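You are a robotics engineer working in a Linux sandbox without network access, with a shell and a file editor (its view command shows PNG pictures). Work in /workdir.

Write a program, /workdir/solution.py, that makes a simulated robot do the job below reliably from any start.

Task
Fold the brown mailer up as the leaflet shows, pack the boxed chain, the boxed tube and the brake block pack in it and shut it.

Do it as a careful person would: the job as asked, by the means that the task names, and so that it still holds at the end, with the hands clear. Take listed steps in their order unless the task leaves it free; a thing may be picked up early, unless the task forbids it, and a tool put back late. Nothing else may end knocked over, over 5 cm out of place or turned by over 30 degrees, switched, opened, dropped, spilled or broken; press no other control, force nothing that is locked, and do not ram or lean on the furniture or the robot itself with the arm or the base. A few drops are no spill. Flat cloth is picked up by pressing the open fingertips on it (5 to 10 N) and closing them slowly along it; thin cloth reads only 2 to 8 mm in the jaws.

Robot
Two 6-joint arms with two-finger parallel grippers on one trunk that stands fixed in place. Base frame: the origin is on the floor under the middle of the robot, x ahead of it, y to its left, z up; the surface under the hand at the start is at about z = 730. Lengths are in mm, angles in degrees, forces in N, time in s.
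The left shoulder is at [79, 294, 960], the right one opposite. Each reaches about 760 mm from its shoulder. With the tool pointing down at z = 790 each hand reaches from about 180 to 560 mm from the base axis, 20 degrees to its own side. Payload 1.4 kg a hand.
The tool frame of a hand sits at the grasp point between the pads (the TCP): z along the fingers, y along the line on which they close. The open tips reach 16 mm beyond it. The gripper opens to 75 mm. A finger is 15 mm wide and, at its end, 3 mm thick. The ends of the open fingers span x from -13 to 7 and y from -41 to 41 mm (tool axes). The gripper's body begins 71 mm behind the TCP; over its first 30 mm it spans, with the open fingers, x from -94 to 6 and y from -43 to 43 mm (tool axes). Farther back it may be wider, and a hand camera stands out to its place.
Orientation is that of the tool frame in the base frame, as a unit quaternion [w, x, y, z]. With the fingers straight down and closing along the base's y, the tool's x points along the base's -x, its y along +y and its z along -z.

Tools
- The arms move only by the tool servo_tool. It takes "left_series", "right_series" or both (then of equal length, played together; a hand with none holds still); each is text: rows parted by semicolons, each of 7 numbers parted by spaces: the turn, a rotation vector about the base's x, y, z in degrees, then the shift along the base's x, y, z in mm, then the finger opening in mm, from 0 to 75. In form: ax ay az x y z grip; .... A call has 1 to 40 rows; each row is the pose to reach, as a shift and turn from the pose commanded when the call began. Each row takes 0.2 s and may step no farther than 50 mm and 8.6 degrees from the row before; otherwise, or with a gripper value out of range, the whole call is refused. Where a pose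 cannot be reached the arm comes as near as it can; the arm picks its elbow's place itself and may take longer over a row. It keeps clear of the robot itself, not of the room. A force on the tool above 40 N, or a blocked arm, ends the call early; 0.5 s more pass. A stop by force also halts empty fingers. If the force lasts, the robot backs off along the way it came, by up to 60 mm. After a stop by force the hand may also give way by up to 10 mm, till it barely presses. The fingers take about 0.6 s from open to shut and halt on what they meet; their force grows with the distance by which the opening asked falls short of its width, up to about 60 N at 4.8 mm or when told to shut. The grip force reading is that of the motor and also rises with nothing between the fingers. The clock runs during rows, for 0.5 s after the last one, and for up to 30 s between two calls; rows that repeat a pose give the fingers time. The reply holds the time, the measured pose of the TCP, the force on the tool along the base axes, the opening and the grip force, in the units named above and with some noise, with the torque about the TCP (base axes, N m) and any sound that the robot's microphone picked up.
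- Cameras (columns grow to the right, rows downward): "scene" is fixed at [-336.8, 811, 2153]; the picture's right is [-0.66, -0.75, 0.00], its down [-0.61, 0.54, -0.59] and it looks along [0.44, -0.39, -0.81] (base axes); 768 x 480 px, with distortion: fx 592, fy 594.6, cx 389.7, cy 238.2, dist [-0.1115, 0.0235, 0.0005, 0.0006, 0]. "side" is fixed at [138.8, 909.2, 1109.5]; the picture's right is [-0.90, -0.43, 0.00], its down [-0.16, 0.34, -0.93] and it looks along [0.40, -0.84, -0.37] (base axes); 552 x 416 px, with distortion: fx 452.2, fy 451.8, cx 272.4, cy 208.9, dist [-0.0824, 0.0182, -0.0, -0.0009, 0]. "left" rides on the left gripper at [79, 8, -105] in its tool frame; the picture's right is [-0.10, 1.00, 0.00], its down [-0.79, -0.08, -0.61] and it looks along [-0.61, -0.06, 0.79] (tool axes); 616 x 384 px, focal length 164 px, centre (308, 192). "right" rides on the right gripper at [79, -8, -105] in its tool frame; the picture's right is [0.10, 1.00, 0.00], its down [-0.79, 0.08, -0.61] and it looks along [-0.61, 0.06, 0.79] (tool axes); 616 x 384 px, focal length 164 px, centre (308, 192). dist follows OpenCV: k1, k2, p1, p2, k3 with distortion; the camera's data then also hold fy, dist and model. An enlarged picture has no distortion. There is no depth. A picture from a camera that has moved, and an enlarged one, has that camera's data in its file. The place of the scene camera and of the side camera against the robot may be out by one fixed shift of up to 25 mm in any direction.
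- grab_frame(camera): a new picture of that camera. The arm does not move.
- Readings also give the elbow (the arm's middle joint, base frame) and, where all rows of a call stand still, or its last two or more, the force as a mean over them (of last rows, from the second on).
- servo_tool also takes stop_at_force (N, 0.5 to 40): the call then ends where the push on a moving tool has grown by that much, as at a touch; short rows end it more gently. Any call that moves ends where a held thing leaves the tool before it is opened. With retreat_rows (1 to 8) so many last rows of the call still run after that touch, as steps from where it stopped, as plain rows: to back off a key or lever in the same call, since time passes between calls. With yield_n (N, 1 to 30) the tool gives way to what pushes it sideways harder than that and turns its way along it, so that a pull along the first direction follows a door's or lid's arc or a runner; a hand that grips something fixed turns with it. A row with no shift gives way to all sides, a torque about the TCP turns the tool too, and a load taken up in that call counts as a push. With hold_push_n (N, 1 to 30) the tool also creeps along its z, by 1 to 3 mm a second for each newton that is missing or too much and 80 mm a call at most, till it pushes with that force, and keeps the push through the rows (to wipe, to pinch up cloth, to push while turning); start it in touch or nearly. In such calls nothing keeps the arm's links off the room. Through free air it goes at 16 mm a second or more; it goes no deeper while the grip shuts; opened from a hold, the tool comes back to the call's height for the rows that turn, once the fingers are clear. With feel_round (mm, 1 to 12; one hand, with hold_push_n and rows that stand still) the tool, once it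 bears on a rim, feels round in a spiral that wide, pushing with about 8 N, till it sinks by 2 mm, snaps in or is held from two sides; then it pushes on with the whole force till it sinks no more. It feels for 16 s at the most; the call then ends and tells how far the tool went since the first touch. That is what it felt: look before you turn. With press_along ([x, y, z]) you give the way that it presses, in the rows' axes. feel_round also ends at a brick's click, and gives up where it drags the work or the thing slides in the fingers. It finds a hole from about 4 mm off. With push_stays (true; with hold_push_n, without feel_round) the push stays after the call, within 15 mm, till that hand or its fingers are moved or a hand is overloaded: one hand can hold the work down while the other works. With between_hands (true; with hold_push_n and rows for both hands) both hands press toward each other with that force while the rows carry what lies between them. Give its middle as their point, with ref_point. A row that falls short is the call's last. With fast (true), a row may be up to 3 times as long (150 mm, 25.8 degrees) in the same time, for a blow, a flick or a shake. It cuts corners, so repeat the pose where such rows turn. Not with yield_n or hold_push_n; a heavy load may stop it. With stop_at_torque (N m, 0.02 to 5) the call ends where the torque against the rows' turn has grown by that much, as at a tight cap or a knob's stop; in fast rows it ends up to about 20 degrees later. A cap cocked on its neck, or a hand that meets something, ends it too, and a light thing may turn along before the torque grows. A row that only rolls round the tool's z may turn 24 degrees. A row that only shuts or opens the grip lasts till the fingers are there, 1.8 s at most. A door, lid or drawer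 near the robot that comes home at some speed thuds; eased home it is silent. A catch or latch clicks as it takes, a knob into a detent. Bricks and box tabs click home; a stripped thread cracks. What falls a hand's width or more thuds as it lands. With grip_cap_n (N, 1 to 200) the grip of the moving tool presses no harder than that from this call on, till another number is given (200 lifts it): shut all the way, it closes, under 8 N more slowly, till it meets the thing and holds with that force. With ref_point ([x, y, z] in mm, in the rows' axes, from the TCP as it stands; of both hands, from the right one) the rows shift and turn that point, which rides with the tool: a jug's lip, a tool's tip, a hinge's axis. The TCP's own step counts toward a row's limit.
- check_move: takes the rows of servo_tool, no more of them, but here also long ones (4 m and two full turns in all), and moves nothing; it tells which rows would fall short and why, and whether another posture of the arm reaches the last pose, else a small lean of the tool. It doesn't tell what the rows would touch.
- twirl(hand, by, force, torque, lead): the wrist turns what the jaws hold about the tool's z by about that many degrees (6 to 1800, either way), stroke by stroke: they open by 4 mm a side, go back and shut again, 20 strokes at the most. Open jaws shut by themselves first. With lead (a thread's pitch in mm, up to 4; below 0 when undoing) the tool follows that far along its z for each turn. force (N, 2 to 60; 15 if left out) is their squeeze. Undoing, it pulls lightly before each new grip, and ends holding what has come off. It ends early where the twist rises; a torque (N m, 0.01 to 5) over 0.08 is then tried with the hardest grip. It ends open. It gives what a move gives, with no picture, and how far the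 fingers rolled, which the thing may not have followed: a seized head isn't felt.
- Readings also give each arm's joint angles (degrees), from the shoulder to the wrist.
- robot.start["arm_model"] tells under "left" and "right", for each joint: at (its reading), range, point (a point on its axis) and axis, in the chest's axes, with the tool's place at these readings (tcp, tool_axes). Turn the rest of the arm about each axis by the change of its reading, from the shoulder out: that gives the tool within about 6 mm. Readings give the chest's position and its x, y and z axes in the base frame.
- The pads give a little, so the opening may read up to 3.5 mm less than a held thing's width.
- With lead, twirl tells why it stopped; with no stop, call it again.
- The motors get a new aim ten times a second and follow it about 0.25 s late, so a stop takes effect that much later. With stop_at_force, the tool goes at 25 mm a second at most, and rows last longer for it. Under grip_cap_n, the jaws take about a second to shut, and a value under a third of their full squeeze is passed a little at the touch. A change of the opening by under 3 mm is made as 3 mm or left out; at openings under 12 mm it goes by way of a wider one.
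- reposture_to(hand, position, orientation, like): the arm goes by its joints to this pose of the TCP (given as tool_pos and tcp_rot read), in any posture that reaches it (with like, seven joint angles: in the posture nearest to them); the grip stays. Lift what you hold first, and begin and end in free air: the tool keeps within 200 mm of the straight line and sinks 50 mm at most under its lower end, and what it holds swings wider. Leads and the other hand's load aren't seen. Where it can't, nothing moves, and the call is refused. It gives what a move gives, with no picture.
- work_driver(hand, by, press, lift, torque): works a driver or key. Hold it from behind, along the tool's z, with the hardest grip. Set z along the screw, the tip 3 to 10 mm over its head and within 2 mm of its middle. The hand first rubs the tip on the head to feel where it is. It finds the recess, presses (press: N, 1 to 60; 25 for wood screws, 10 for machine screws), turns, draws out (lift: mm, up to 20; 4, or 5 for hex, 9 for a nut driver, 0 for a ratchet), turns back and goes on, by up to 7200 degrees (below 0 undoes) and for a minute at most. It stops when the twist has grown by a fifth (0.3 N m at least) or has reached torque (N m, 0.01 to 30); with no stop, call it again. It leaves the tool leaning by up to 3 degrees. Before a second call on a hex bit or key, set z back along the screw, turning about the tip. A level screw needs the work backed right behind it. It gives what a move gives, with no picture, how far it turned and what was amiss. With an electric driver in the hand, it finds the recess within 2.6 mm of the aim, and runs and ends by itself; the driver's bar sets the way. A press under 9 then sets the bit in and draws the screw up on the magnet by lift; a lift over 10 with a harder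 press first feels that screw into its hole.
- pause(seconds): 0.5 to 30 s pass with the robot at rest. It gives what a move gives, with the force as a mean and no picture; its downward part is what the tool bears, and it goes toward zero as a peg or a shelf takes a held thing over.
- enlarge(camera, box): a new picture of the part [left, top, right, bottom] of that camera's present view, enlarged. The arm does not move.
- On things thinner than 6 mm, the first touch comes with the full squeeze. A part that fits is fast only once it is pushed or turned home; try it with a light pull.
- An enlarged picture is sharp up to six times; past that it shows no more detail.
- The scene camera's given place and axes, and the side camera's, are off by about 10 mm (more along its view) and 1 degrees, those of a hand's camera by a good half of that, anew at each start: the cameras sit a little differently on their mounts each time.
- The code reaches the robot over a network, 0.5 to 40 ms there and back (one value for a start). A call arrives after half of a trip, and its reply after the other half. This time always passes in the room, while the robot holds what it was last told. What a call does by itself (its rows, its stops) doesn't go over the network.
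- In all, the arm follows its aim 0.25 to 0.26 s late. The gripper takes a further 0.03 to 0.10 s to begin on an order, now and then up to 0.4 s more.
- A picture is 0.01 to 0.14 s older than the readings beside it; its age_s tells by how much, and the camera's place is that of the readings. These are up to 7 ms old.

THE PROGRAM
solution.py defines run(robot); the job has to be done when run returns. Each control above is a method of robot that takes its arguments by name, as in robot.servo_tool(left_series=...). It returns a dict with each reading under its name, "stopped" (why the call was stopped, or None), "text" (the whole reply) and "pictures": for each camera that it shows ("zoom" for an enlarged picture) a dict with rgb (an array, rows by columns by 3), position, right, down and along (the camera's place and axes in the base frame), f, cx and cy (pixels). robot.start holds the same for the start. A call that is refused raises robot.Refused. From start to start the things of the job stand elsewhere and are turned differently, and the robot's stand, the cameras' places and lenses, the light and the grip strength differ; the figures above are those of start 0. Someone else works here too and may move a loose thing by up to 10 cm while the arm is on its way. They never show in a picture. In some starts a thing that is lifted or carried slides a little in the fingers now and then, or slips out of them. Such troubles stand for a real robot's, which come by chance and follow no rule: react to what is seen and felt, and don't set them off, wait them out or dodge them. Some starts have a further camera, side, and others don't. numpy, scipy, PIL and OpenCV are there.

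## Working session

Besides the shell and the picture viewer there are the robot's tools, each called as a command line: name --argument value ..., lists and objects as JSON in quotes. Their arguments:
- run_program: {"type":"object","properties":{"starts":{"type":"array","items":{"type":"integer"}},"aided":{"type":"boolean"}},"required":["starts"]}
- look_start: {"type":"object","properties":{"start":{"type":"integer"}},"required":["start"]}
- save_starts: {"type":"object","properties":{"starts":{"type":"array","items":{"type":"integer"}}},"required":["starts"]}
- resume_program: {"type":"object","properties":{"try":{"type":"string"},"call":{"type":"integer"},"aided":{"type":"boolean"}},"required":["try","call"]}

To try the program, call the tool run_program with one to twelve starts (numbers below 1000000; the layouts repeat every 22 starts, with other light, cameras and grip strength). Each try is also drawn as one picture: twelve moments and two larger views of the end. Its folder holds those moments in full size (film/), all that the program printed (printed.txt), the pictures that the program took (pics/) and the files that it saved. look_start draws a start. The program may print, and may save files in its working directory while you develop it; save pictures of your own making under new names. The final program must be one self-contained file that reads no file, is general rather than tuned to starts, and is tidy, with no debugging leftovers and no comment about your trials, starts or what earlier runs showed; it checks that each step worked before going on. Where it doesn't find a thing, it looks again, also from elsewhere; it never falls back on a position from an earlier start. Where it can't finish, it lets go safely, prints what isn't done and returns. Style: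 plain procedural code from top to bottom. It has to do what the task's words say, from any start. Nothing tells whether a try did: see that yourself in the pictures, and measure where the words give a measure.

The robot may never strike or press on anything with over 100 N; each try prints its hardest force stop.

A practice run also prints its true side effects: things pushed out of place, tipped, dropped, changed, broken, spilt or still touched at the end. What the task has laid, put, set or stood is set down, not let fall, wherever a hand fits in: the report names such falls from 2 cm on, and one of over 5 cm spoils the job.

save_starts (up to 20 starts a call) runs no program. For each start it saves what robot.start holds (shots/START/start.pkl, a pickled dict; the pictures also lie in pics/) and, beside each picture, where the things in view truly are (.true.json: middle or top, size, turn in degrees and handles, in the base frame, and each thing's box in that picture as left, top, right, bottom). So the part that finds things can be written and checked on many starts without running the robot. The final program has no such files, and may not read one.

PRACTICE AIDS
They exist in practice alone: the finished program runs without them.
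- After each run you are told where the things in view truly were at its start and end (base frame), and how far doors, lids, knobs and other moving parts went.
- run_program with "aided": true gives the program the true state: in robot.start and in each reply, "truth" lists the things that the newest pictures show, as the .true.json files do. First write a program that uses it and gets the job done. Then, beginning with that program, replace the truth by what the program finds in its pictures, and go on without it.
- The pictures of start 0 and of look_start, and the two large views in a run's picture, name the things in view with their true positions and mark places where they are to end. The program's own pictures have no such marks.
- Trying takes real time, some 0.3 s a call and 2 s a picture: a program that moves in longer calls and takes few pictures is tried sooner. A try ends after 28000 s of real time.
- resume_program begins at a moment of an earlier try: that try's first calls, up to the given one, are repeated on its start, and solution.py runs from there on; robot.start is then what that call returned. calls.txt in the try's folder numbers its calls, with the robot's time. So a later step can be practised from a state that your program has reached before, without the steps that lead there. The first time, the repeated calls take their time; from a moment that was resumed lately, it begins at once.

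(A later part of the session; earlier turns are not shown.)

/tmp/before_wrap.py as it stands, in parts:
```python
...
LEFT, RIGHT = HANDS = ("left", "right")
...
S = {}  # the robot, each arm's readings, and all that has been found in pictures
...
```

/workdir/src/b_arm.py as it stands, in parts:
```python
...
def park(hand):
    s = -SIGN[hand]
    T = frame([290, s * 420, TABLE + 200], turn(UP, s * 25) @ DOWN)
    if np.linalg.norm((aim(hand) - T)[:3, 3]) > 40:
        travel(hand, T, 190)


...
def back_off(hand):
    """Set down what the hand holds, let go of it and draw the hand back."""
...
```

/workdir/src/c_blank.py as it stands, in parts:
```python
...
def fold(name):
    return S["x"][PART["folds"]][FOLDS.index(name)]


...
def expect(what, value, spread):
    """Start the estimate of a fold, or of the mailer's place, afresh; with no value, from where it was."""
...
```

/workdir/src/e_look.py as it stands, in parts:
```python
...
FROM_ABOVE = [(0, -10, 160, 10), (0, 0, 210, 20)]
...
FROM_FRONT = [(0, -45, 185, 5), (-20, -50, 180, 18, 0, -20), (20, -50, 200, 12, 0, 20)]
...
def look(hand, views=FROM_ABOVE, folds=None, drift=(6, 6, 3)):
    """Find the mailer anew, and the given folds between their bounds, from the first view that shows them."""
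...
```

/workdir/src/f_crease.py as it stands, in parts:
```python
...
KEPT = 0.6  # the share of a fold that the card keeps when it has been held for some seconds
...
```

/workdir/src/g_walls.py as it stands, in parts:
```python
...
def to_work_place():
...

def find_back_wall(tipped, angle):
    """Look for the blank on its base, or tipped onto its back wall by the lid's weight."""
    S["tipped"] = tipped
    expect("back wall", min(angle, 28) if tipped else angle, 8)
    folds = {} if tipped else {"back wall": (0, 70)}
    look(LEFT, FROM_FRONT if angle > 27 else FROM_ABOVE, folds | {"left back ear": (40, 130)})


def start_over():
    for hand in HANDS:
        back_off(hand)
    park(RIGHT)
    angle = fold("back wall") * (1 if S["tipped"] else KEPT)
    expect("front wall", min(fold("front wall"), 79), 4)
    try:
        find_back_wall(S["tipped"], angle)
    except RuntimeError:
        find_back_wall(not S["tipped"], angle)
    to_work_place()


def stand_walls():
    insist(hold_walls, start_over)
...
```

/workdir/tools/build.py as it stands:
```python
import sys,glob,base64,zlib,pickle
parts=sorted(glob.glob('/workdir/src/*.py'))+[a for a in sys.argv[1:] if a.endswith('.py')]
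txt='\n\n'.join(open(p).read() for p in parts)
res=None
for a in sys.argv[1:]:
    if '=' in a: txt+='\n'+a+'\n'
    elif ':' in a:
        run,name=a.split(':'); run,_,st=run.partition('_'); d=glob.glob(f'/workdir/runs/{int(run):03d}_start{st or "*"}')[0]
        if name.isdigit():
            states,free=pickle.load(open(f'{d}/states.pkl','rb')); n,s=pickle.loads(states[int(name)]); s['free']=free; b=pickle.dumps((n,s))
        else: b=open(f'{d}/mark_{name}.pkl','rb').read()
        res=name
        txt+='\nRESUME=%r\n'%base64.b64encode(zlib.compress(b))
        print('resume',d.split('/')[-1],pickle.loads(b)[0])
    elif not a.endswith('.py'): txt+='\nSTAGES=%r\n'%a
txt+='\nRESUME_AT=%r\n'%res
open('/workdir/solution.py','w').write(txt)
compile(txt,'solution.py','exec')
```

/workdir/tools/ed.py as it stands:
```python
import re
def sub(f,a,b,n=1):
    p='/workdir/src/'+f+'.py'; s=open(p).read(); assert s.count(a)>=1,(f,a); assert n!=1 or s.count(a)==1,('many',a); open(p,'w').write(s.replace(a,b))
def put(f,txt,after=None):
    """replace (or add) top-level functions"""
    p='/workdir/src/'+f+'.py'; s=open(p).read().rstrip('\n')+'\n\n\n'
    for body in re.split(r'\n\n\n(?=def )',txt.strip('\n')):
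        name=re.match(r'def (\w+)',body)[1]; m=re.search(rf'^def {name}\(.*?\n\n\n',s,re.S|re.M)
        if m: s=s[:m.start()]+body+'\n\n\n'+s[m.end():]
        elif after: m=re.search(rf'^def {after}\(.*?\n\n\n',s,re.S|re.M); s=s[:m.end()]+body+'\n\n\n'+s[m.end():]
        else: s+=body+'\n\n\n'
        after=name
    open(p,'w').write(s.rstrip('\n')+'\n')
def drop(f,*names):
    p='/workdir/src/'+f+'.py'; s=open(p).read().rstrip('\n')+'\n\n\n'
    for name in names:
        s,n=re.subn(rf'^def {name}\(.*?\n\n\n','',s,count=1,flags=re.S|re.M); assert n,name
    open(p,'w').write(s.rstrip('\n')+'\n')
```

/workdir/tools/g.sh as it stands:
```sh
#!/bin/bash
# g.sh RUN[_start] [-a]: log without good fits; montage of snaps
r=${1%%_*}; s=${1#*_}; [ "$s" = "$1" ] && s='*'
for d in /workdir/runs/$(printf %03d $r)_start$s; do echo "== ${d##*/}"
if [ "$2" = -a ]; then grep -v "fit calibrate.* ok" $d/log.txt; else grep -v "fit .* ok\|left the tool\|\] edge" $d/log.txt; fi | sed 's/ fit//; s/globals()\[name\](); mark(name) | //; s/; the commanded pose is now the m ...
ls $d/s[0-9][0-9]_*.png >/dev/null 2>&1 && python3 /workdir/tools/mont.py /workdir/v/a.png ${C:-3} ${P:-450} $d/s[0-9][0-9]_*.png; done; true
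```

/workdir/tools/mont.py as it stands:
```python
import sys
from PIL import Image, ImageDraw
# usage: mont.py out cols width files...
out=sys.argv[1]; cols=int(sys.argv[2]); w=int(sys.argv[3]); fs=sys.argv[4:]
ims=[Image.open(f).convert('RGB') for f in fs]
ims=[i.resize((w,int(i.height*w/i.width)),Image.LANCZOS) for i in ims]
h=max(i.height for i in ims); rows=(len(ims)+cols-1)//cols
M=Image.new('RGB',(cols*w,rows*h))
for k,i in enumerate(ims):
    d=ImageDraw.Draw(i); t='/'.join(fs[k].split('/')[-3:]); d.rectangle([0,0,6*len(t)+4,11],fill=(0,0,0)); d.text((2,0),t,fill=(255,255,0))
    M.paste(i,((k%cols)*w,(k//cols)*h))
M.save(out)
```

resume_program --try "105_start110" --call 233 --aided true

```text
start 110: the program ran to its end; ended at 747 s after 140 calls; force stops 0; side effects: none; picture: runs/111_start110/film.png
truly, at the start (base frame, mm): brown mailer middle [407.0, 270.0, 731.0], turned -61.0 degrees; boxed chain middle [454.0, -181.0, 749.0], turned -156.0 degrees; brown mailer inside top [410.0, 272.0, 733.0], turned -61.0 degrees; boxed tube middle [486.0, -257.0, 755.0], turned -159.0 degrees; brake block pack middle [424.0, -111.0, 748.0], turned -157.0 degrees; brown mailer right front ear middle [389.0, 121.0, 731.0], turned to -0.0 degrees (shut 90.0, open 0.0); brown mailer front wall middle [329.0, 226.0, 731.0], turned to 0.0 degrees (shut 90.0, open 0.0); brown mailer right outer wall middle [470.0, 157.0, 731.0], turned to -0.0 degrees (shut 90.0, open 0.0); brown mailer right wall top middle [486.0, 127.0, 731.0], turned to 0.0 degrees (shut 90.0, open 0.0); brown mailer right inner wall middle [502.0, 98.0, 731.0], turned to 0.0 degrees (shut 90.0, open 0.0); bicycle spares board middle [455.0, -183.0, 734.0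], turned -157.0 degrees; brown mailer right back ear middle [543.0, 207.0, 731.0], turned to 0.0 degrees (shut 90.0, open 0.0); brown mailer left front ear middle [271.0, 333.0, 731.0], turned to -0.0 degrees (shut 90.0, open 0.0); brown mailer back wall middle [485.0, 313.0, 731.0], turned to -0.0 degrees (shut 90.0, open 0.0); brown mailer left outer wall middle [344.0, 382.0, 731.0], turned to -0.0 degrees (shut 90.0, open 0.0); brown mailer left wall top middle [328.0, 412.0, 731.0], turned to 0.0 degrees (shut 90.0, open 0.0)
truly, at the end (base frame, mm): brown mailer middle [455.0, 119.0, 731.0], turned -57.0 degrees; boxed chain middle [454.0, -181.0, 749.0], turned -156.0 degrees; brown mailer inside top [458.0, 122.0, 733.0], turned -57.0 degrees; boxed tube middle [486.0, -257.0, 755.0], turned -159.0 degrees; brake block pack middle [424.0, -111.0, 748.0], turned -157.0 degrees; brown mailer tuck flap middle [509.0, 155.0, 934.0], turned to 0.0 degrees (shut 90.0, open 0.0); brown mailer lid middle [506.0, 154.0, 850.0], turned to -0.6 degrees (shut 90.0, open 0.0); brown mailer front wall middle [405.0, 87.0, 762.0], turned to 88.9 degrees (shut 90.0, open 0.0); brown mailer left wall top middle [402.0, 199.0, 793.0], turned to 81.2 degrees (shut 90.0, open 0.0); brown mailer left lid wing middle [446.0, 245.0, 851.0], turned to 1.2 degrees (shut 90.0, open 0.0); brown mailer right wall top middle [507.0, 40.0, 793.0], turned to 83.4 degrees (shut 90.0, open 0.0); brown mailer right lid wing middle [566.0, 62.0, 851.0], turned to 1.2 degrees (shut 90.0, open 0.0); brown mailer left front ear middle [375.0, 181.0, 761.0], turned to 89.5 degrees (shut 90.0, open 0.0); brown mailer left inner wall middle [404.0, 196.0, 764.0], turned to 98.0 degrees (shut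 90.0, open 0.0); brown mailer right front ear middle [479.0, 22.0, 761.0], turned to 89.5 degrees (shut 90.0, open 0.0); brown mailer right inner wall middle [505.0, 43.0, 763.0], turned to 95.9 degrees (shut 90.0, open 0.0)
truly, parts that move: brown mailer right front ear turns from 90 (shut) to 0 (open) degrees: -0 at the start, -0.5 to 148.7 on the way, 89.5 at the end; brown mailer front wall turns from 90 (shut) to 0 (open) degrees: 0 at the start, 0 to 131.4 on the way, 88.9 at the end; brown mailer right outer wall turns from 90 (shut) to 0 (open) degrees: -0 at the start, -0 to 90.4 on the way, 89.6 at the end; brown mailer right wall top turns from 90 (shut) to 0 (open) degrees: 0 at the start, -0.1 to 99.6 on the way, 83.4 at the end; brown mailer right inner wall turns from 90 (shut) to 0 (open) degrees: 0 at the start, 0 to 97.8 on the way, 95.9 at the end; brown mailer right back ear turns from 90 (shut) to 0 (open) degrees: 0 at the start, 0 to 154.1 on the way, 89.5 at the end; brown mailer left front ear turns from 90 (shut) to 0 (open) degrees: -0 at the start, -0.1 to 150.3 on the way, 89.5 at the end; brown mailer back wall turns from 90 (shut) to 0 (open) degrees: -0 at the start, -0.2 to 88.8 on the way, 88.8 at the end
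```

```bash
cd /workdir && W=150 tools/g.sh 111_110 -a
```

```text
== 111_start110
[240 532s] glance r ok 95/115:0.33 err-4,2,1 FW=79 BW=72 LFE=90 LBE=92 LOW=33 RFE=89 RBE=92 ROW=32 RWT=-2 RIW=6 RLW=2
[242 536s] PRINT setback: injected
[247 540s] glance r ok 96/117:0.33 err-6,3,1
[249 544s] PRINT setback: injected
[254 549s] glance r ok 96/115:0.34 err-6,3,1
[256 552s] PRINT setback: injected
[257 553s] STOPPED back_off>keep stopped in row 3 (left hand): the force on the tool changed by as much as was asked; the commanded pose now lies on t
[266 569s] look l FAILED 27/101:-0.20 35/94:-0.10 err-24,22,-9 BW=43 !BW43/31
[268 572s] look l FAILED 22/90:-0.22 29/71:-0.07 err-24,22,-9 !BW43/31
[270 574s] look l FAILED 30/95:-0.15 41/97:-0.06 err-24,22,-9 !BW43/31
[272 578s] look l FAILED 35/78:-0.04 32/75:-0.06 err-24,22,-9 !BW43/31
[274 580s] look l FAILED 37/77:-0.00 28/70:-0.08 err-24,22,-9 !BW43/31
[276 583s] look l FAILED 31/101:-0.16 32/90:-0.11 err-24,22,-9 !BW43/31
[278 586s] look l FAILED 37/79:-0.02 40/84:-0.01 err-24,22,-9 !BW43/31
[280 589s] look l ok 82/95:0.36 err-11,-3,0 BW=30
[280 589s] look l ok 82/99:0.33 err-11,-3,0 LBE=44 !LBE44/89
[283 598s] look r ok 66/81:0.31 err-11,-3,0
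[285 600s] look r ok 47/59:0.28 err-12,-4,0 !LBE45/89
[288 608s] look l ok 105/127:0.34 err-12,-3,0 !LBE45/89
[295 624s] glance r ok 89/114:0.29 err-5,0,1 BW=75 !LBE45/91
[305 637s] glance l ok 79/96:0.32 err-6,2,1 BW=85 !LBE45/91
[316 653s] glance r ok 97/126:0.29 err-7,1,0 FW=81 BW=88 LOW=31 !LBE45/92
[318 655s] glance r ok 68/81:0.33 err-6,2,0 !LBE45/93
[328 667s] glance l ok 76/98:0.28 err-5,1,1 FW=79 !LBE45/92
[339 683s] glance r ok 84/110:0.28 err-7,2,1 FW=89 !LFE90/97 !LBE45/99
[339 683s] MARK stand_walls real 1012 M453,120,-57 BW=87 FW=89 LBE=99 LFE=97 LOW=30 RFE=88
[343 700s] STOPPED wrap_side>keep stopped in row 21 (right hand): the held thing left the tool
[343 700s] NOTE heard click, click
[356 714s] glance l ok 88/108:0.32 err-6,1,1 RFE=90 ROW=90 RWT=81 RIW=98 !LBE45/92
[360 729s] STOPPED wrap_side>keep stopped in row 17 (left hand): the held thing left the tool
[360 729s] NOTE heard click, click
[373 746s] look l ok 87/110:0.30 err-5,3,1 BW=89 LID=-2 LBE=90 LOW=90 LWT=81 LIW=98
[373 746s] MARK join_walls real 1162 M455,119,-57 FW=89 LFE=90 LIW=98 LWT=81 RFE=90 RIW=96 RWT=83
[373 746s] real time 1162
```

```bash
cd /workdir && cat > /tmp/e.py <<'EOF'
exec(open('/workdir/tools/ed.py').read())
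put('g_walls','''
def find_back_wall(tipped, angle):
    """Look for the blank on its base, or tipped onto its back wall by the lid's weight."""
    S["tipped"] = tipped
    expect("back wall", min(angle, 28) if tipped else angle, 8)
    look(LEFT, FROM_FRONT if angle > 27 else FROM_ABOVE, {} if tipped else {"back wall": (0, 70)})


def start_over():
    for hand in HANDS:
        back_off(hand)
    park(RIGHT)
    angle = fold("back wall") * (1 if S["tipped"] else KEPT)
    expect("front wall", min(fold("front wall"), 79), 4)
    expect("left back ear", None, 10)
    half_raised = 8 < angle < 47
    try:
        find_back_wall(half_raised, angle)
    except RuntimeError:
        find_back_wall(not half_raised, angle)
    to_work_place()
''')
EOF
python3 /tmp/e.py; awk 'length>120' src/[a-j]_*.py; rm -rf old/src_111; cp -r src old/src_112; python3 tools/build.py survey,crease_front,crease_sides,to_work_place,stand_walls,join_walls,pack,crease_lid,shut_lid,after
```

```text
(no output)
```

run_program --starts '[111,112,113,114,115,116,117,118,119,120,123,132]' --aided true

```text
start 111: the program ran to its end; ended at 1112 s after 498 calls; force stops 0; side effects: none; picture: runs/112_start111/film.png
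truly, at the start (base frame, mm): brown mailer middle [434.0, 298.0, 731.0], turned -98.0 degrees; boxed chain middle [654.0, -149.0, 749.0], turned 57.0 degrees; brown mailer inside top [438.0, 298.0, 733.0], turned -98.0 degrees; boxed tube middle [586.0, -104.0, 755.0], turned 54.0 degrees; brake block pack middle [718.0, -191.0, 748.0], turned 56.0 degrees; brown mailer right front ear middle [330.0, 190.0, 731.0], turned to -0.0 degrees (shut 90.0, open 0.0); brown mailer right wall top middle [412.0, 137.0, 731.0], turned to 0.0 degrees (shut 90.0, open 0.0); brown mailer right inner wall middle [407.0, 104.0, 731.0], turned to 0.0 degrees (shut 90.0, open 0.0); brown mailer right outer wall middle [417.0, 170.0, 731.0], turned to -0.0 degrees (shut 90.0, open 0.0); brown mailer front wall middle [346.0, 311.0, 731.0], turned to -0.0 degrees (shut 90.0, open 0.0); brown mailer right back ear middle [505.0, 166.0, 731.0], turned to 0.0 degrees (shut 90.0, open 0.0); brown mailer back wall middle [523.0, 286.0, 731.0], turned to -0.0 degrees (shut 90.0, open 0.0); brown mailer right lid wing middle [596.0, 165.0, 731.0], turned to 0.0 degrees (shut 90.0, open 0.0); brown mailer left front ear middle [364.0, 430.0, 731.0], turned to -0.0 degrees (shut 90.0, open 0.0); brown mailer left outer wall middle [452.0, 426.0, 731.0], turned to -0.0 degrees (shut 90.0, open 0.0); brown mailer lid middle [610.0, 274.0, 731.0], turned to -0.0 degrees (shut 90.0, open 0.0)
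truly, at the end (base frame, mm): brown mailer middle [431.0, 148.0, 731.0], turned -113.0 degrees; boxed chain middle [432.0, 151.0, 743.0], turned -23.0 degrees; brown mailer inside top [435.0, 146.0, 733.0], turned -113.0 degrees; boxed tube middle [406.0, 100.0, 749.0], turned -23.0 degrees; brake block pack middle [455.0, 203.0, 742.0], turned -24.0 degrees; brown mailer left front ear middle [439.0, 248.0, 761.0], turned to 89.5 degrees (shut 90.0, open 0.0); brown mailer left wall top middle [469.0, 235.0, 793.0], turned to 81.6 degrees (shut 90.0, open 0.0); brown mailer left outer wall middle [471.0, 238.0, 762.0], turned to 89.6 degrees (shut 90.0, open 0.0); brown mailer left lid wing middle [466.0, 228.0, 768.0], turned to 89.0 degrees (shut 90.0, open 0.0); brown mailer left inner wall middle [468.0, 232.0, 763.0], turned to 97.7 degrees (shut 90.0, open 0.0); brown mailer front wall middle [377.0, 172.0, 762.0], turned to 89.2 degrees (shut 90.0, open 0.0); brown mailer tuck flap middle [380.0, 170.0, 761.0], turned to 88.5 degrees (shut 90.0, open 0.0); brown mailer left back ear middle [499.0, 222.0, 760.0], turned to 89.5 degrees (shut 90.0, open 0.0); brown mailer lid middle [432.0, 148.0, 790.0], turned to 91.1 degrees (shut 90.0, open 0.0); brown mailer back wall middle [485.0, 125.0, 762.0], turned to 91.2 degrees (shut 90.0, open 0.0); brown mailer right front ear middle [363.0, 74.0, 761.0], turned to 89.5 degrees (shut 90.0, open 0.0)
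truly, parts that move: brown mailer right front ear turns from 90 (shut) to 0 (open) degrees: -0 at the start, -0.6 to 150.4 on the way, 89.5 at the end; brown mailer right wall top turns from 90 (shut) to 0 (open) degrees: 0 at the start, -0.1 to 98.3 on the way, 81.4 at the end; brown mailer right inner wall turns from 90 (shut) to 0 (open) degrees: 0 at the start, 0 to 107.3 on the way, 97.8 at the end; brown mailer right outer wall turns from 90 (shut) to 0 (open) degrees: -0 at the start, -0 to 90.4 on the way, 89.6 at the end; brown mailer front wall turns from 90 (shut) to 0 (open) degrees: -0 at the start, -0 to 128.2 on the way, 89.2 at the end; brown mailer right back ear turns from 90 (shut) to 0 (open) degrees: 0 at the start, 0 to 156.5 on the way, 89.5 at the end; brown mailer back wall turns from 90 (shut) to 0 (open) degrees: -0 at the start, -1.2 to 91.3 on the way, 91.2 at the end; brown mailer right lid wing turns from 90 (shut) to 0 (open) degrees: 0 at the start, 0 to 156.6 on the way, 89 at the end

start 112: the program ran to its end; ended at 1091 s after 497 calls; force stops 2, the hardest at 48 N; side effects: none; picture: runs/112_start112/film.png
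truly, at the start (base frame, mm): brown mailer middle [410.0, 222.0, 731.0], turned -29.0 degrees; boxed chain middle [522.0, -113.0, 749.0], turned -67.0 degrees; brown mailer inside top [412.0, 226.0, 733.0], turned -29.0 degrees; boxed tube middle [598.0, -81.0, 755.0], turned -70.0 degrees; brake block pack middle [452.0, -142.0, 748.0], turned -67.0 degrees; brown mailer left front ear middle [261.0, 202.0, 731.0], turned to -0.0 degrees (shut 90.0, open 0.0); brown mailer left outer wall middle [297.0, 284.0, 731.0], turned to -0.0 degrees (shut 90.0, open 0.0); brown mailer front wall middle [367.0, 144.0, 731.0], turned to 0.0 degrees (shut 90.0, open 0.0); brown mailer left wall top middle [267.0, 300.0, 731.0], turned to 0.0 degrees (shut 90.0, open 0.0); brown mailer left inner wall middle [238.0, 316.0, 731.0], turned to 0.0 degrees (shut 90.0, open 0.0); brown mailer left back ear middle [346.0, 357.0, 731.0], turned to 0.0 degrees (shut 90.0, open 0.0); brown mailer back wall middle [453.0, 301.0, 731.0], turned to -0.0 degrees (shut 90.0, open 0.0); brown mailer right front ear middle [474.0, 87.0, 731.0], turned to -0.0 degrees (shut 90.0, open 0.0); brown mailer right outer wall middle [523.0, 160.0, 731.0], turned to -0.0 degrees (shut 90.0, open 0.0); brown mailer left lid wing middle [399.0, 431.0, 731.0], turned to 0.0 degrees (shut 90.0, open 0.0); brown mailer lid middle [495.0, 378.0, 731.0], turned to -0.0 degrees (shut 90.0, open 0.0)
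truly, at the end (base frame, mm): brown mailer middle [429.0, 155.0, 731.0], turned -121.0 degrees; boxed chain middle [430.0, 155.0, 743.0], turned 148.0 degrees; brown mailer inside top [433.0, 153.0, 733.0], turned -121.0 degrees; boxed tube middle [459.0, 199.0, 749.0], turned 149.0 degrees; brake block pack middle [403.0, 103.0, 742.0], turned 149.0 degrees; brown mailer left front ear middle [450.0, 254.0, 761.0], turned to 89.5 degrees (shut 90.0, open 0.0); brown mailer left wall top middle [479.0, 236.0, 793.0], turned to 89.6 degrees (shut 90.0, open 0.0); brown mailer front wall middle [378.0, 186.0, 762.0], turned to 89.2 degrees (shut 90.0, open 0.0); brown mailer tuck flap middle [381.0, 185.0, 761.0], turned to 88.5 degrees (shut 90.0, open 0.0); brown mailer left lid wing middle [475.0, 230.0, 768.0], turned to 89.0 degrees (shut 90.0, open 0.0); brown mailer left outer wall middle [481.0, 239.0, 762.0], turned to 89.5 degrees (shut 90.0, open 0.0); brown mailer left inner wall middle [477.0, 233.0, 763.0], turned to 89.7 degrees (shut 90.0, open 0.0); brown mailer lid middle [429.0, 155.0, 790.0], turned to 91.1 degrees (shut 90.0, open 0.0); brown mailer left back ear middle [506.0, 220.0, 760.0], turned to 89.5 degrees (shut 90.0, open 0.0); brown mailer right front ear middle [351.0, 91.0, 761.0], turned to 89.5 degrees (shut 90.0, open 0.0); brown mailer right wall top middle [379.0, 74.0, 793.0], turned to 81.6 degrees (shut 90.0, open 0.0)
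truly, parts that move: brown mailer left front ear turns from 90 (shut) to 0 (open) degrees: -0 at the start, -0.2 to 148.9 on the way, 89.5 at the end; brown mailer left outer wall turns from 90 (shut) to 0 (open) degrees: -0 at the start, -0 to 90.4 on the way, 89.5 at the end; brown mailer front wall turns from 90 (shut) to 0 (open) degrees: 0 at the start, 0 to 132.3 on the way, 89.2 at the end; brown mailer left wall top turns from 90 (shut) to 0 (open) degrees: 0 at the start, 0 to 98.7 on the way, 89.6 at the end; brown mailer left inner wall turns from 90 (shut) to 0 (open) degrees: 0 at the start, 0 to 107 on the way, 89.7 at the end; brown mailer left back ear turns from 90 (shut) to 0 (open) degrees: 0 at the start, 0 to 153.9 on the way, 89.5 at the end; brown mailer back wall turns from 90 (shut) to 0 (open) degrees: -0 at the start, -0.1 to 91.3 on the way, 91.2 at the end; brown mailer right front ear turns from 90 (shut) to 0 (open) degrees: -0 at the start, -0.1 to 150.2 on the way, 89.5 at the end

start 113: the program ran to its end; ended at 1132 s after 513 calls; force stops 0; side effects: none; picture: runs/112_start113/film.png
truly, at the start (base frame, mm): brown mailer middle [404.0, -5.0, 731.0], turned -103.0 degrees; boxed chain middle [444.0, -348.0, 749.0], turned 108.0 degrees; brown mailer inside top [408.0, -6.0, 733.0], turned -103.0 degrees; boxed tube middle [366.0, -371.0, 755.0], turned 105.0 degrees; brake block pack middle [517.0, -326.0, 748.0], turned 107.0 degrees; brown mailer front wall middle [317.0, 15.0, 731.0], turned to 0.0 degrees (shut 90.0, open 0.0); brown mailer right front ear middle [290.0, -103.0, 731.0], turned to -0.0 degrees (shut 90.0, open 0.0); brown mailer left front ear middle [346.0, 133.0,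 731.0], turned to -0.0 degrees (shut 90.0, open 0.0); brown mailer right outer wall middle [374.0, -131.0, 731.0], turned to -0.0 degrees (shut 90.0, open 0.0); brown mailer left outer wall middle [434.0, 120.0, 731.0], turned to -0.0 degrees (shut 90.0, open 0.0); brown mailer right inner wall middle [359.0, -196.0, 731.0], turned to 0.0 degrees (shut 90.0, open 0.0); brown mailer right wall top middle [366.0, -164.0, 731.0], turned to 0.0 degrees (shut 90.0, open 0.0); brown mailer left wall top middle [441.0, 153.0, 731.0], turned to 0.0 degrees (shut 90.0, open 0.0); brown mailer back wall middle [491.0, -26.0, 731.0], turned to -0.0 degrees (shut 90.0, open 0.0); brown mailer left inner wall middle [449.0, 186.0, 731.0], turned to 0.0 degrees (shut 90.0, open 0.0); bicycle spares board middle [443.0, -348.0, 734.0], turned 107.0 degrees
truly, at the end (base frame, mm): brown mailer middle [448.0, 148.0, 731.0], turned -113.0 degrees; boxed chain middle [446.0, 153.0, 743.0], turned 157.0 degrees; brown mailer inside top [452.0, 146.0, 733.0], turned -113.0 degrees; boxed tube middle [423.0, 98.0, 749.0], turned 159.0 degrees; brake block pack middle [470.0, 205.0, 742.0], turned 157.0 degrees; bicycle spares board middle [443.0, -348.0, 734.0], turned 107.0 degrees; brown mailer left front ear middle [455.0, 248.0, 761.0], turned to 89.5 degrees (shut 90.0, open 0.0); brown mailer left wall top middle [486.0, 235.0, 793.0], turned to 81.7 degrees (shut 90.0, open 0.0); brown mailer left outer wall middle [487.0, 238.0, 762.0], turned to 89.6 degrees (shut 90.0, open 0.0); brown mailer left lid wing middle [483.0, 228.0, 768.0], turned to 89.0 degrees (shut 90.0, open 0.0); brown mailer left inner wall middle [484.0, 232.0, 763.0], turned to 97.6 degrees (shut 90.0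, open 0.0); brown mailer front wall middle [393.0, 171.0, 762.0], turned to 89.2 degrees (shut 90.0, open 0.0); brown mailer tuck flap middle [396.0, 170.0, 761.0], turned to 88.5 degrees (shut 90.0, open 0.0); brown mailer left back ear middle [515.0, 223.0, 760.0], turned to 89.5 degrees (shut 90.0, open 0.0); brown mailer lid middle [448.0, 148.0, 790.0], turned to 91.1 degrees (shut 90.0, open 0.0); brown mailer right front ear middle [380.0, 73.0, 761.0], turned to 89.5 degrees (shut 90.0, open 0.0)
truly, parts that move: brown mailer front wall turns from 90 (shut) to 0 (open) degrees: 0 at the start, 0 to 131.7 on the way, 89.2 at the end; brown mailer right front ear turns from 90 (shut) to 0 (open) degrees: -0 at the start, -0.1 to 151.7 on the way, 89.5 at the end; brown mailer left front ear turns from 90 (shut) to 0 (open) degrees: -0 at the start, -0.4 to 147.5 on the way, 89.5 at the end; brown mailer right outer wall turns from 90 (shut) to 0 (open) degrees: -0 at the start, -0 to 90.4 on the way, 89.6 at the end; brown mailer left outer wall turns from 90 (shut) to 0 (open) degrees: -0 at the start, -0 to 90.4 on the way, 89.6 at the end; brown mailer right inner wall turns from 90 (shut) to 0 (open) degrees: 0 at the start, 0 to 111.7 on the way, 98.9 at the end; brown mailer right wall top turns from 90 (shut) to 0 (open) degrees: 0 at the start, 0 to 95.5 on the way, 80.4 at the end; brown mailer left wall top turns from 90 (shut) to 0 (open) degrees: 0 at the start, 0 to 99.4 on the way, 81.7 at the end

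start 114: the program ran to its end; ended at 1157 s after 528 calls; force stops 0; side effects: none; picture: runs/112_start114/film.png
truly, at the start (base frame, mm): brown mailer middle [406.0, 233.0, 731.0], turned -27.0 degrees; boxed chain middle [523.0, -154.0, 749.0], turned -42.0 degrees; brown mailer inside top [408.0, 237.0, 733.0], turned -27.0 degrees; boxed tube middle [579.0, -95.0, 755.0], turned -45.0 degrees; brake block pack middle [470.0, -209.0, 748.0], turned -43.0 degrees; brown mailer left front ear middle [258.0, 210.0, 731.0], turned to -0.0 degrees (shut 90.0, open 0.0); brown mailer front wall middle [365.0, 154.0, 731.0], turned to 0.0 degrees (shut 90.0, open 0.0); brown mailer left outer wall middle [291.0, 292.0, 731.0], turned to -0.0 degrees (shut 90.0, open 0.0); brown mailer left wall top middle [261.0, 308.0, 731.0], turned to -0.0 degrees (shut 90.0, open 0.0); brown mailer left inner wall middle [232.0, 323.0, 731.0], turned to -0.0 degrees (shut 90.0, open 0.0); brown mailer left back ear middle [339.0, 367.0, 731.0], turned to 0.0 degrees (shut 90.0, open 0.0); brown mailer right front ear middle [473.0, 99.0, 731.0], turned to -0.0 degrees (shut 90.0, open 0.0); brown mailer back wall middle [447.0, 313.0, 731.0], turned to -0.0 degrees (shut 90.0, open 0.0); brown mailer right outer wall middle [521.0, 174.0, 731.0], turned to -0.0 degrees (shut 90.0, open 0.0); brown mailer right wall top middle [551.0, 159.0, 731.0], turned to 0.0 degrees (shut 90.0, open 0.0); brown mailer left lid wing middle [390.0, 442.0, 731.0], turned to 0.0 degrees (shut 90.0, open 0.0)
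truly, at the end (base frame, mm): brown mailer middle [435.0, 159.0, 731.0], turned -114.0 degrees; boxed chain middle [437.0, 160.0, 743.0], turned -24.0 degrees; brown mailer inside top [439.0, 157.0, 733.0], turned -114.0 degrees; boxed tube middle [411.0, 109.0, 749.0], turned -24.0 degrees; brake block pack middle [467.0, 211.0, 742.0], turned -27.0 degrees; brown mailer left front ear middle [443.0, 259.0, 761.0], turned to 89.5 degrees (shut 90.0, open 0.0); brown mailer left wall top middle [473.0, 246.0, 793.0], turned to 80.7 degrees (shut 90.0, open 0.0); brown mailer left outer wall middle [475.0, 249.0, 762.0], turned to 89.6 degrees (shut 90.0, open 0.0); brown mailer left lid wing middle [470.0, 239.0, 768.0], turned to 89.0 degrees (shut 90.0, open 0.0); brown mailer left inner wall middle [472.0, 242.0, 764.0], turned to 98.5 degrees (shut 90.0, open 0.0); brown mailer front wall middle [381.0, 183.0, 762.0], turned to 89.2 degrees (shut 90.0, open 0.0); brown mailer tuck flap middle [383.0, 181.0, 761.0], turned to 88.5 degrees (shut 90.0, open 0.0); brown mailer left back ear middle [503.0, 233.0, 760.0], turned to 89.5 degrees (shut 90.0, open 0.0); brown mailer lid middle [435.0, 159.0, 790.0], turned to 91.1 degrees (shut 90.0, open 0.0); brown mailer right front ear middle [366.0, 85.0, 761.0], turned to 89.5 degrees (shut 90.0, open 0.0); brown mailer back wall middle [488.0, 135.0, 762.0], turned to 91.2 degrees (shut 90.0, open 0.0)
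truly, parts that move: brown mailer left front ear turns from 90 (shut) to 0 (open) degrees: -0 at the start, -0.1 to 148.6 on the way, 89.5 at the end; brown mailer front wall turns from 90 (shut) to 0 (open) degrees: 0 at the start, 0 to 131.5 on the way, 89.2 at the end; brown mailer left outer wall turns from 90 (shut) to 0 (open) degrees: -0 at the start, -0 to 90.4 on the way, 89.6 at the end; brown mailer left wall top turns from 90 (shut) to 0 (open) degrees: -0 at the start, -0 to 99.3 on the way, 80.7 at the end; brown mailer left inner wall turns from 90 (shut) to 0 (open) degrees: -0 at the start, -0 to 100.4 on the way, 98.5 at the end; brown mailer left back ear turns from 90 (shut) to 0 (open) degrees: 0 at the start, 0 to 155.1 on the way, 89.5 at the end; brown mailer right front ear turns from 90 (shut) to 0 (open) degrees: -0 at the start, -0.2 to 149.5 on the way, 89.5 at the end; brown mailer back wall turns from 90 (shut) to 0 (open) degrees: -0 at the start, -0.1 to 91.3 on the way, 91.2 at the end

start 115: the program ran to its end; ended at 1133 s after 541 calls; force stops 0; side effects: none; picture: runs/112_start115/film.png
truly, at the start (base frame, mm): brown mailer middle [418.0, 254.0, 731.0], turned -63.0 degrees; boxed chain middle [603.0, -151.0, 749.0], turned -103.0 degrees; brown mailer inside top [422.0, 256.0, 733.0], turned -63.0 degrees; boxed tube middle [682.0, -171.0, 755.0], turned -106.0 degrees; brake block pack middle [529.0, -132.0, 748.0], turned -104.0 degrees; brown mailer front wall middle [338.0, 214.0, 731.0], turned to 0.0 degrees (shut 90.0, open 0.0); brown mailer right front ear middle [394.0, 106.0, 731.0], turned to -0.0 degrees (shut 90.0, open 0.0); brown mailer right outer wall middle [476.0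, 139.0, 731.0], turned to -0.0 degrees (shut 90.0, open 0.0); brown mailer right wall top middle [491.0, 109.0, 731.0], turned to 0.0 degrees (shut 90.0, open 0.0); brown mailer right inner wall middle [506.0, 79.0, 731.0], turned to 0.0 degrees (shut 90.0, open 0.0); brown mailer back wall middle [498.0, 294.0, 731.0], turned to -0.0 degrees (shut 90.0, open 0.0); brown mailer right back ear middle [551.0, 185.0, 731.0], turned to 0.0 degrees (shut 90.0, open 0.0); brown mailer left front ear middle [285.0, 323.0, 731.0], turned to -0.0 degrees (shut 90.0, open 0.0); brown mailer left outer wall middle [360.0, 370.0, 731.0], turned to -0.0 degrees (shut 90.0, open 0.0); brown mailer left wall top middle [345.0, 400.0, 731.0], turned to 0.0 degrees (shut 90.0, open 0.0); brown mailer left back ear middle [443.0, 402.0, 731.0], turned to 0.0 degrees (shut 90.0, open 0.0)
truly, at the end (base frame, mm): brown mailer middle [412.0, 151.0, 731.0], turned -119.0 degrees; boxed chain middle [412.0, 148.0, 743.0], turned 150.0 degrees; brown mailer inside top [415.0, 149.0, 733.0], turned -119.0 degrees; boxed tube middle [433.0, 201.0, 749.0], turned 149.0 degrees; brake block pack middle [385.0, 100.0, 742.0], turned 152.0 degrees; brown mailer left front ear middle [430.0, 250.0, 761.0], turned to 89.5 degrees (shut 90.0, open 0.0); brown mailer left wall top middle [459.0, 234.0, 793.0], turned to 80.5 degrees (shut 90.0, open 0.0); brown mailer front wall middle [360.0, 181.0, 762.0], turned to 89.2 degrees (shut 90.0, open 0.0); brown mailer tuck flap middle [363.0, 179.0, 761.0], turned to 88.5 degrees (shut 90.0, open 0.0); brown mailer left outer wall middle [460.0, 237.0, 762.0], turned to 89.6 degrees (shut 90.0, open 0.0); brown mailer left lid wing middle [455.0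, 227.0, 768.0], turned to 89.9 degrees (shut 90.0, open 0.0); brown mailer left inner wall middle [457.0, 231.0, 764.0], turned to 98.8 degrees (shut 90.0, open 0.0); brown mailer lid middle [412.0, 151.0, 790.0], turned to 91.1 degrees (shut 90.0, open 0.0); brown mailer left back ear middle [487.0, 218.0, 760.0], turned to 89.5 degrees (shut 90.0, open 0.0); brown mailer right front ear middle [336.0, 85.0, 761.0], turned to 89.5 degrees (shut 90.0, open 0.0); brown mailer right wall top middle [365.0, 68.0, 793.0], turned to 81.4 degrees (shut 90.0, open 0.0)
truly, parts that move: brown mailer front wall turns from 90 (shut) to 0 (open) degrees: 0 at the start, 0 to 127.9 on the way, 89.2 at the end; brown mailer right front ear turns from 90 (shut) to 0 (open) degrees: -0 at the start, -0.2 to 150.6 on the way, 89.5 at the end; brown mailer right outer wall turns from 90 (shut) to 0 (open) degrees: -0 at the start, -0 to 90.4 on the way, 89.6 at the end; brown mailer right wall top turns from 90 (shut) to 0 (open) degrees: 0 at the start, 0 to 99.1 on the way, 81.4 at the end; brown mailer right inner wall turns from 90 (shut) to 0 (open) degrees: 0 at the start, 0 to 109.8 on the way, 97.8 at the end; brown mailer back wall turns from 90 (shut) to 0 (open) degrees: -0 at the start, -0.1 to 91.3 on the way, 91.2 at the end; brown mailer right back ear turns from 90 (shut) to 0 (open) degrees: 0 at the start, 0 to 156.2 on the way, 89.5 at the end; brown mailer left front ear turns from 90 (shut) to 0 (open) degrees: -0 at the start, -0.8 to 148.3 on the way, 89.5 at the end

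start 116: the program ran to its end; ended at 1097 s after 494 calls; force stops 0; side effects: none; picture: runs/112_start116/film.png
truly, at the start (base frame, mm): brown mailer middle [364.0, 220.0, 731.0], turned -120.0 degrees; boxed chain middle [337.0, -208.0, 749.0], turned 155.0 degrees; brown mailer inside top [367.0, 218.0, 733.0], turned -120.0 degrees; boxed tube middle [301.0, -282.0, 755.0], turned 152.0 degrees; brake block pack middle [370.0, -140.0, 748.0], turned 154.0 degrees; bicycle spares board middle [336.0, -210.0, 734.0], turned 154.0 degrees; brown mailer back wall middle [441.0, 175.0, 731.0], turned to -0.0 degrees (shut 90.0, open 0.0); brown mailer right back ear middle [379.0, 71.0, 731.0], turned to 0.0 degrees (shut 90.0, open 0.0); brown mailer right outer wall middle [299.0, 109.0, 731.0], turned to -0.0 degrees (shut 90.0, open 0.0); brown mailer right wall top middle [282.0, 79.0, 731.0], turned to 0.0 degrees (shut 90.0, open 0.0); brown mailer front wall middle [287.0, 265.0, 731.0], turned to 0.0 degrees (shut 90.0, open 0.0); brown mailer right front ear middle [227.0, 160.0, 731.0], turned to -0.0 degrees (shut 90.0, open 0.0); brown mailer right inner wall middle [265.0, 51.0, 731.0], turned to 0.0 degrees (shut 90.0, open 0.0); brown mailer right lid wing middle [463.0, 36.0, 731.0], turned to 0.0 degrees (shut 90.0, open 0.0); brown mailer lid middle [517.0, 131.0, 731.0], turned to -0.0 degrees (shut 90.0, open 0.0); brown mailer left back ear middle [501.0, 280.0, 731.0], turned to 0.0 degrees (shut 90.0, open 0.0)
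truly, at the end (base frame, mm): brown mailer middle [429.0, 148.0, 731.0], turned -121.0 degrees; boxed chain middle [433.0, 152.0, 743.0], turned 151.0 degrees; brown mailer inside top [432.0, 146.0, 733.0], turned -121.0 degrees; boxed tube middle [402.0, 104.0, 749.0], turned 149.0 degrees; brake block pack middle [462.0, 201.0, 742.0], turned 150.0 degrees; brown mailer left front ear middle [449.0, 247.0, 761.0], turned to 89.5 degrees (shut 90.0, open 0.0); bicycle spares board middle [336.0, -210.0, 734.0], turned 154.0 degrees; brown mailer left wall top middle [477.0, 230.0, 793.0], turned to 81.7 degrees (shut 90.0, open 0.0); brown mailer front wall middle [378.0, 178.0, 762.0], turned to 89.2 degrees (shut 90.0, open 0.0); brown mailer tuck flap middle [380.0, 177.0, 761.0], turned to 88.5 degrees (shut 90.0, open 0.0); brown mailer left lid wing middle [474.0, 223.0, 768.0], turned to 89.2 degrees (shut 90.0, open 0.0); brown mailer left outer wall middle [479.0, 233.0, 762.0], turned to 89.6 degrees (shut 90.0, open 0.0); brown mailer left inner wall middle [475.0, 227.0, 763.0], turned to 97.5 degrees (shut 90.0, open 0.0); brown mailer lid middle [429.0, 148.0, 790.0], turned to 91.1 degrees (shut 90.0, open 0.0); brown mailer left back ear middle [505.0, 214.0, 760.0], turned to 89.5 degrees (shut 90.0, open 0.0); brown mailer right front ear middle [352.0, 83.0, 761.0], turned to 89.5 degrees (shut 90.0, open 0.0)
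truly, parts that move: brown mailer back wall turns from 90 (shut) to 0 (open) degrees: -0 at the start, -0.1 to 91.3 on the way, 91.2 at the end; brown mailer right back ear turns from 90 (shut) to 0 (open) degrees: 0 at the start, 0 to 153.7 on the way, 89.5 at the end; brown mailer right outer wall turns from 90 (shut) to 0 (open) degrees: -0 at the start, -0 to 90.4 on the way, 89.6 at the end; brown mailer right wall top turns from 90 (shut) to 0 (open) degrees: 0 at the start, 0 to 98 on the way, 80.3 at the end; brown mailer front wall turns from 90 (shut) to 0 (open) degrees: 0 at the start, 0 to 131.3 on the way, 89.2 at the end; brown mailer right front ear turns from 90 (shut) to 0 (open) degrees: -0 at the start, -0 to 149.6 on the way, 89.5 at the end; brown mailer right inner wall turns from 90 (shut) to 0 (open) degrees: 0 at the start, 0 to 110.8 on the way, 98.9 at the end; brown mailer right lid wing turns from 90 (shut) to 0 (open) degrees: 0 at the start, 0 to 155.5 on the way, 90.5 at the end

start 117: the program ran to its end; ended at 1158 s after 527 calls; force stops 2, the hardest at 40 N; side effects: none; picture: runs/112_start117/film.png
truly, at the start (base frame, mm): brown mailer middle [472.0, 129.0, 731.0], turned 177.0 degrees; boxed chain middle [433.0, -281.0, 749.0], turned 98.0 degrees; brown mailer inside top [472.0, 125.0, 733.0], turned 177.0 degrees; boxed tube middle [352.0, -290.0, 755.0], turned 95.0 degrees; brake block pack middle [508.0, -272.0, 748.0], turned 97.0 degrees; bicycle spares board middle [431.0, -281.0, 734.0], turned 97.0 degrees; brown mailer tuck flap middle [457.0, -132.0, 731.0], turned to -0.0 degrees (shut 90.0, open 0.0); brown mailer right lid wing middle [352.0, -43.0, 731.0], turned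 to 0.0 degrees (shut 90.0, open 0.0); brown mailer right back ear middle [346.0, 48.0, 731.0], turned to 0.0 degrees (shut 90.0, open 0.0); brown mailer right inner wall middle [276.0, 140.0, 731.0], turned to 0.0 degrees (shut 90.0, open 0.0); brown mailer right wall top middle [309.0, 138.0, 731.0], turned to 0.0 degrees (shut 90.0, open 0.0); brown mailer right outer wall middle [343.0, 136.0, 731.0], turned to -0.0 degrees (shut 90.0, open 0.0); brown mailer lid middle [462.0, -48.0, 731.0], turned to -0.0 degrees (shut 90.0, open 0.0); brown mailer right front ear middle [356.0, 224.0, 731.0], turned to -0.0 degrees (shut 90.0, open 0.0); brown mailer back wall middle [467.0, 39.0, 731.0], turned to -0.0 degrees (shut 90.0, open 0.0); brown mailer left lid wing middle [571.0, -55.0, 731.0], turned to 0.0 degrees (shut 90.0, open 0.0)
truly, at the end (base frame, mm): brown mailer middle [447.0, 137.0, 731.0], turned -122.0 degrees; boxed chain middle [444.0, 138.0, 743.0], turned -31.0 degrees; brown mailer inside top [450.0, 135.0, 733.0], turned -122.0 degrees; boxed tube middle [412.0, 91.0, 749.0], turned -33.0 degrees; brake block pack middle [482.0, 184.0, 742.0], turned -33.0 degrees; bicycle spares board middle [431.0, -281.0, 734.0], turned 97.0 degrees; brown mailer left front ear middle [469.0, 235.0, 761.0], turned to 89.5 degrees (shut 90.0, open 0.0); brown mailer left wall top middle [498.0, 217.0, 793.0], turned to 82.0 degrees (shut 90.0, open 0.0); brown mailer front wall middle [397.0, 168.0, 762.0], turned to 89.2 degrees (shut 90.0, open 0.0); brown mailer tuck flap middle [399.0, 167.0, 761.0], turned to 88.5 degrees (shut 90.0, open 0.0); brown mailer left lid wing middle [493.0, 210.0, 768.0], turned to 90.5 degrees (shut 90.0, open 0.0);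 brown mailer left outer wall middle [499.0, 220.0, 762.0], turned to 89.6 degrees (shut 90.0, open 0.0); brown mailer left inner wall middle [496.0, 214.0, 763.0], turned to 97.2 degrees (shut 90.0, open 0.0); brown mailer lid middle [447.0, 137.0, 790.0], turned to 91.1 degrees (shut 90.0, open 0.0); brown mailer left back ear middle [525.0, 200.0, 760.0], turned to 89.5 degrees (shut 90.0, open 0.0); brown mailer right front ear middle [368.0, 74.0, 761.0], turned to 89.5 degrees (shut 90.0, open 0.0)
truly, parts that move: brown mailer tuck flap turns from 90 (shut) to 0 (open) degrees: -0 at the start, -0 to 123.2 on the way, 88.5 at the end; brown mailer right lid wing turns from 90 (shut) to 0 (open) degrees: 0 at the start, -0.2 to 155.7 on the way, 89 at the end; brown mailer right back ear turns from 90 (shut) to 0 (open) degrees: 0 at the start, 0 to 151.4 on the way, 89.5 at the end; brown mailer right inner wall turns from 90 (shut) to 0 (open) degrees: 0 at the start, 0 to 99.9 on the way, 98 at the end; brown mailer right wall top turns from 90 (shut) to 0 (open) degrees: 0 at the start, 0 to 96.3 on the way, 81.2 at the end; brown mailer right outer wall turns from 90 (shut) to 0 (open) degrees: -0 at the start, -0 to 90.4 on the way, 89.6 at the end; brown mailer lid turns from 90 (shut) to 0 (open) degrees: -0 at the start, -2.7 to 91.1 on the way, 91.1 at the end; brown mailer right front ear turns from 90 (shut) to 0 (open) degrees: -0 at the start, -0.2 to 152.2 on the way, 89.5 at the end

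start 118: the program ran to its end; ended at 1151 s after 530 calls; force stops 0; side effects: none; picture: runs/112_start118/film.png
truly, at the start (base frame, mm): brown mailer middle [297.0, 132.0, 731.0], turned -70.0 degrees; boxed chain middle [501.0, -251.0, 749.0], turned 74.0 degrees; brown mailer inside top [301.0, 134.0, 733.0], turned -70.0 degrees; boxed tube middle [422.0, -227.0, 755.0], turned 71.0 degrees; brake block pack middle [573.0, -273.0, 748.0], turned 73.0 degrees; brown mailer front wall middle [213.0, 101.0, 731.0], turned to 0.0 degrees (shut 90.0, open 0.0); brown mailer right front ear middle [257.0, -12.0, 731.0], turned to -0.0 degrees (shut 90.0, open 0.0); brown mailer right outer wall middle [342.0, 11.0, 731.0], turned to -0.0 degrees (shut 90.0, open 0.0); brown mailer right wall top middle [354.0, -20.0, 731.0], turned to 0.0 degrees (shut 90.0, open 0.0); brown mailer right inner wall middle [365.0, -51.0, 731.0], turned to 0.0 degrees (shut 90.0, open 0.0); brown mailer back wall middle [381.0, 164.0, 731.0], turned to -0.0 degrees (shut 90.0, open 0.0); brown mailer right back ear middle [422.0, 50.0, 731.0], turned to 0.0 degrees (shut 90.0, open 0.0); brown mailer left front ear middle [172.0, 215.0, 731.0], turned to -0.0 degrees (shut 90.0, open 0.0); brown mailer left outer wall middle [252.0, 253.0, 731.0], turned to -0.0 degrees (shut 90.0, open 0.0); brown mailer left wall top middle [240.0, 285.0, 731.0], turned to 0.0 degrees (shut 90.0, open 0.0); brown mailer left back ear middle [337.0, 277.0, 731.0], turned to 0.0 degrees (shut 90.0, open 0.0)
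truly, at the end (base frame, mm): brown mailer middle [434.0, 139.0, 731.0], turned -115.0 degrees; boxed chain middle [430.0, 141.0, 743.0], turned -24.0 degrees; brown mailer inside top [438.0, 137.0, 733.0], turned -115.0 degrees; boxed tube middle [406.0, 89.0, 749.0], turned -24.0 degrees; brake block pack middle [459.0, 194.0, 742.0], turned -26.0 degrees; brown mailer left front ear middle [444.0, 239.0, 761.0], turned to 89.5 degrees (shut 90.0, open 0.0); brown mailer left wall top middle [474.0, 225.0, 793.0], turned to 81.0 degrees (shut 90.0, open 0.0); brown mailer left outer wall middle [476.0, 228.0, 762.0], turned to 89.6 degrees (shut 90.0, open 0.0); brown mailer left lid wing middle [471.0, 218.0, 768.0], turned to 89.0 degrees (shut 90.0, open 0.0); brown mailer left inner wall middle [473.0, 222.0, 764.0], turned to 98.2 degrees (shut 90.0, open 0.0); brown mailer front wall middle [380.0, 164.0, 762.0], turned to 89.3 degrees (shut 90.0, open 0.0); brown mailer tuck flap middle [383.0, 163.0, 761.0], turned to 88.3 degrees (shut 90.0, open 0.0); brown mailer left back ear middle [503.0, 211.0, 760.0], turned to 89.5 degrees (shut 90.0, open 0.0); brown mailer lid middle [434.0, 139.0, 790.0], turned to 91.3 degrees (shut 90.0, open 0.0); bicycle spares board middle [499.0, -250.0, 734.0], turned 73.0 degrees; brown mailer back wall middle [487.0, 114.0, 762.0], turned to 91.0 degrees (shut 90.0, open 0.0)
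truly, parts that move: brown mailer front wall turns from 90 (shut) to 0 (open) degrees: 0 at the start, 0 to 131.4 on the way, 89.3 at the end; brown mailer right front ear turns from 90 (shut) to 0 (open) degrees: -0 at the start, -0.3 to 149.9 on the way, 89.5 at the end; brown mailer right outer wall turns from 90 (shut) to 0 (open) degrees: -0 at the start, -0 to 90.4 on the way, 89.6 at the end; brown mailer right wall top turns from 90 (shut) to 0 (open) degrees: 0 at the start, 0 to 98.7 on the way, 82.4 at the end; brown mailer right inner wall turns from 90 (shut) to 0 (open) degrees: 0 at the start, 0 to 99.2 on the way, 96.9 at the end; brown mailer back wall turns from 90 (shut) to 0 (open) degrees: -0 at the start, -0.1 to 91.3 on the way, 91 at the end; brown mailer right back ear turns from 90 (shut) to 0 (open) degrees: 0 at the start, 0 to 152 on the way, 89.5 at the end; brown mailer left front ear turns from 90 (shut) to 0 (open) degrees: -0 at the start, -0 to 150.2 on the way, 89.5 at the end

start 119: the program ran to its end; ended at 1278 s after 572 calls; force stops 2, the hardest at 44 N; side effects: none; picture: runs/112_start119/film.png
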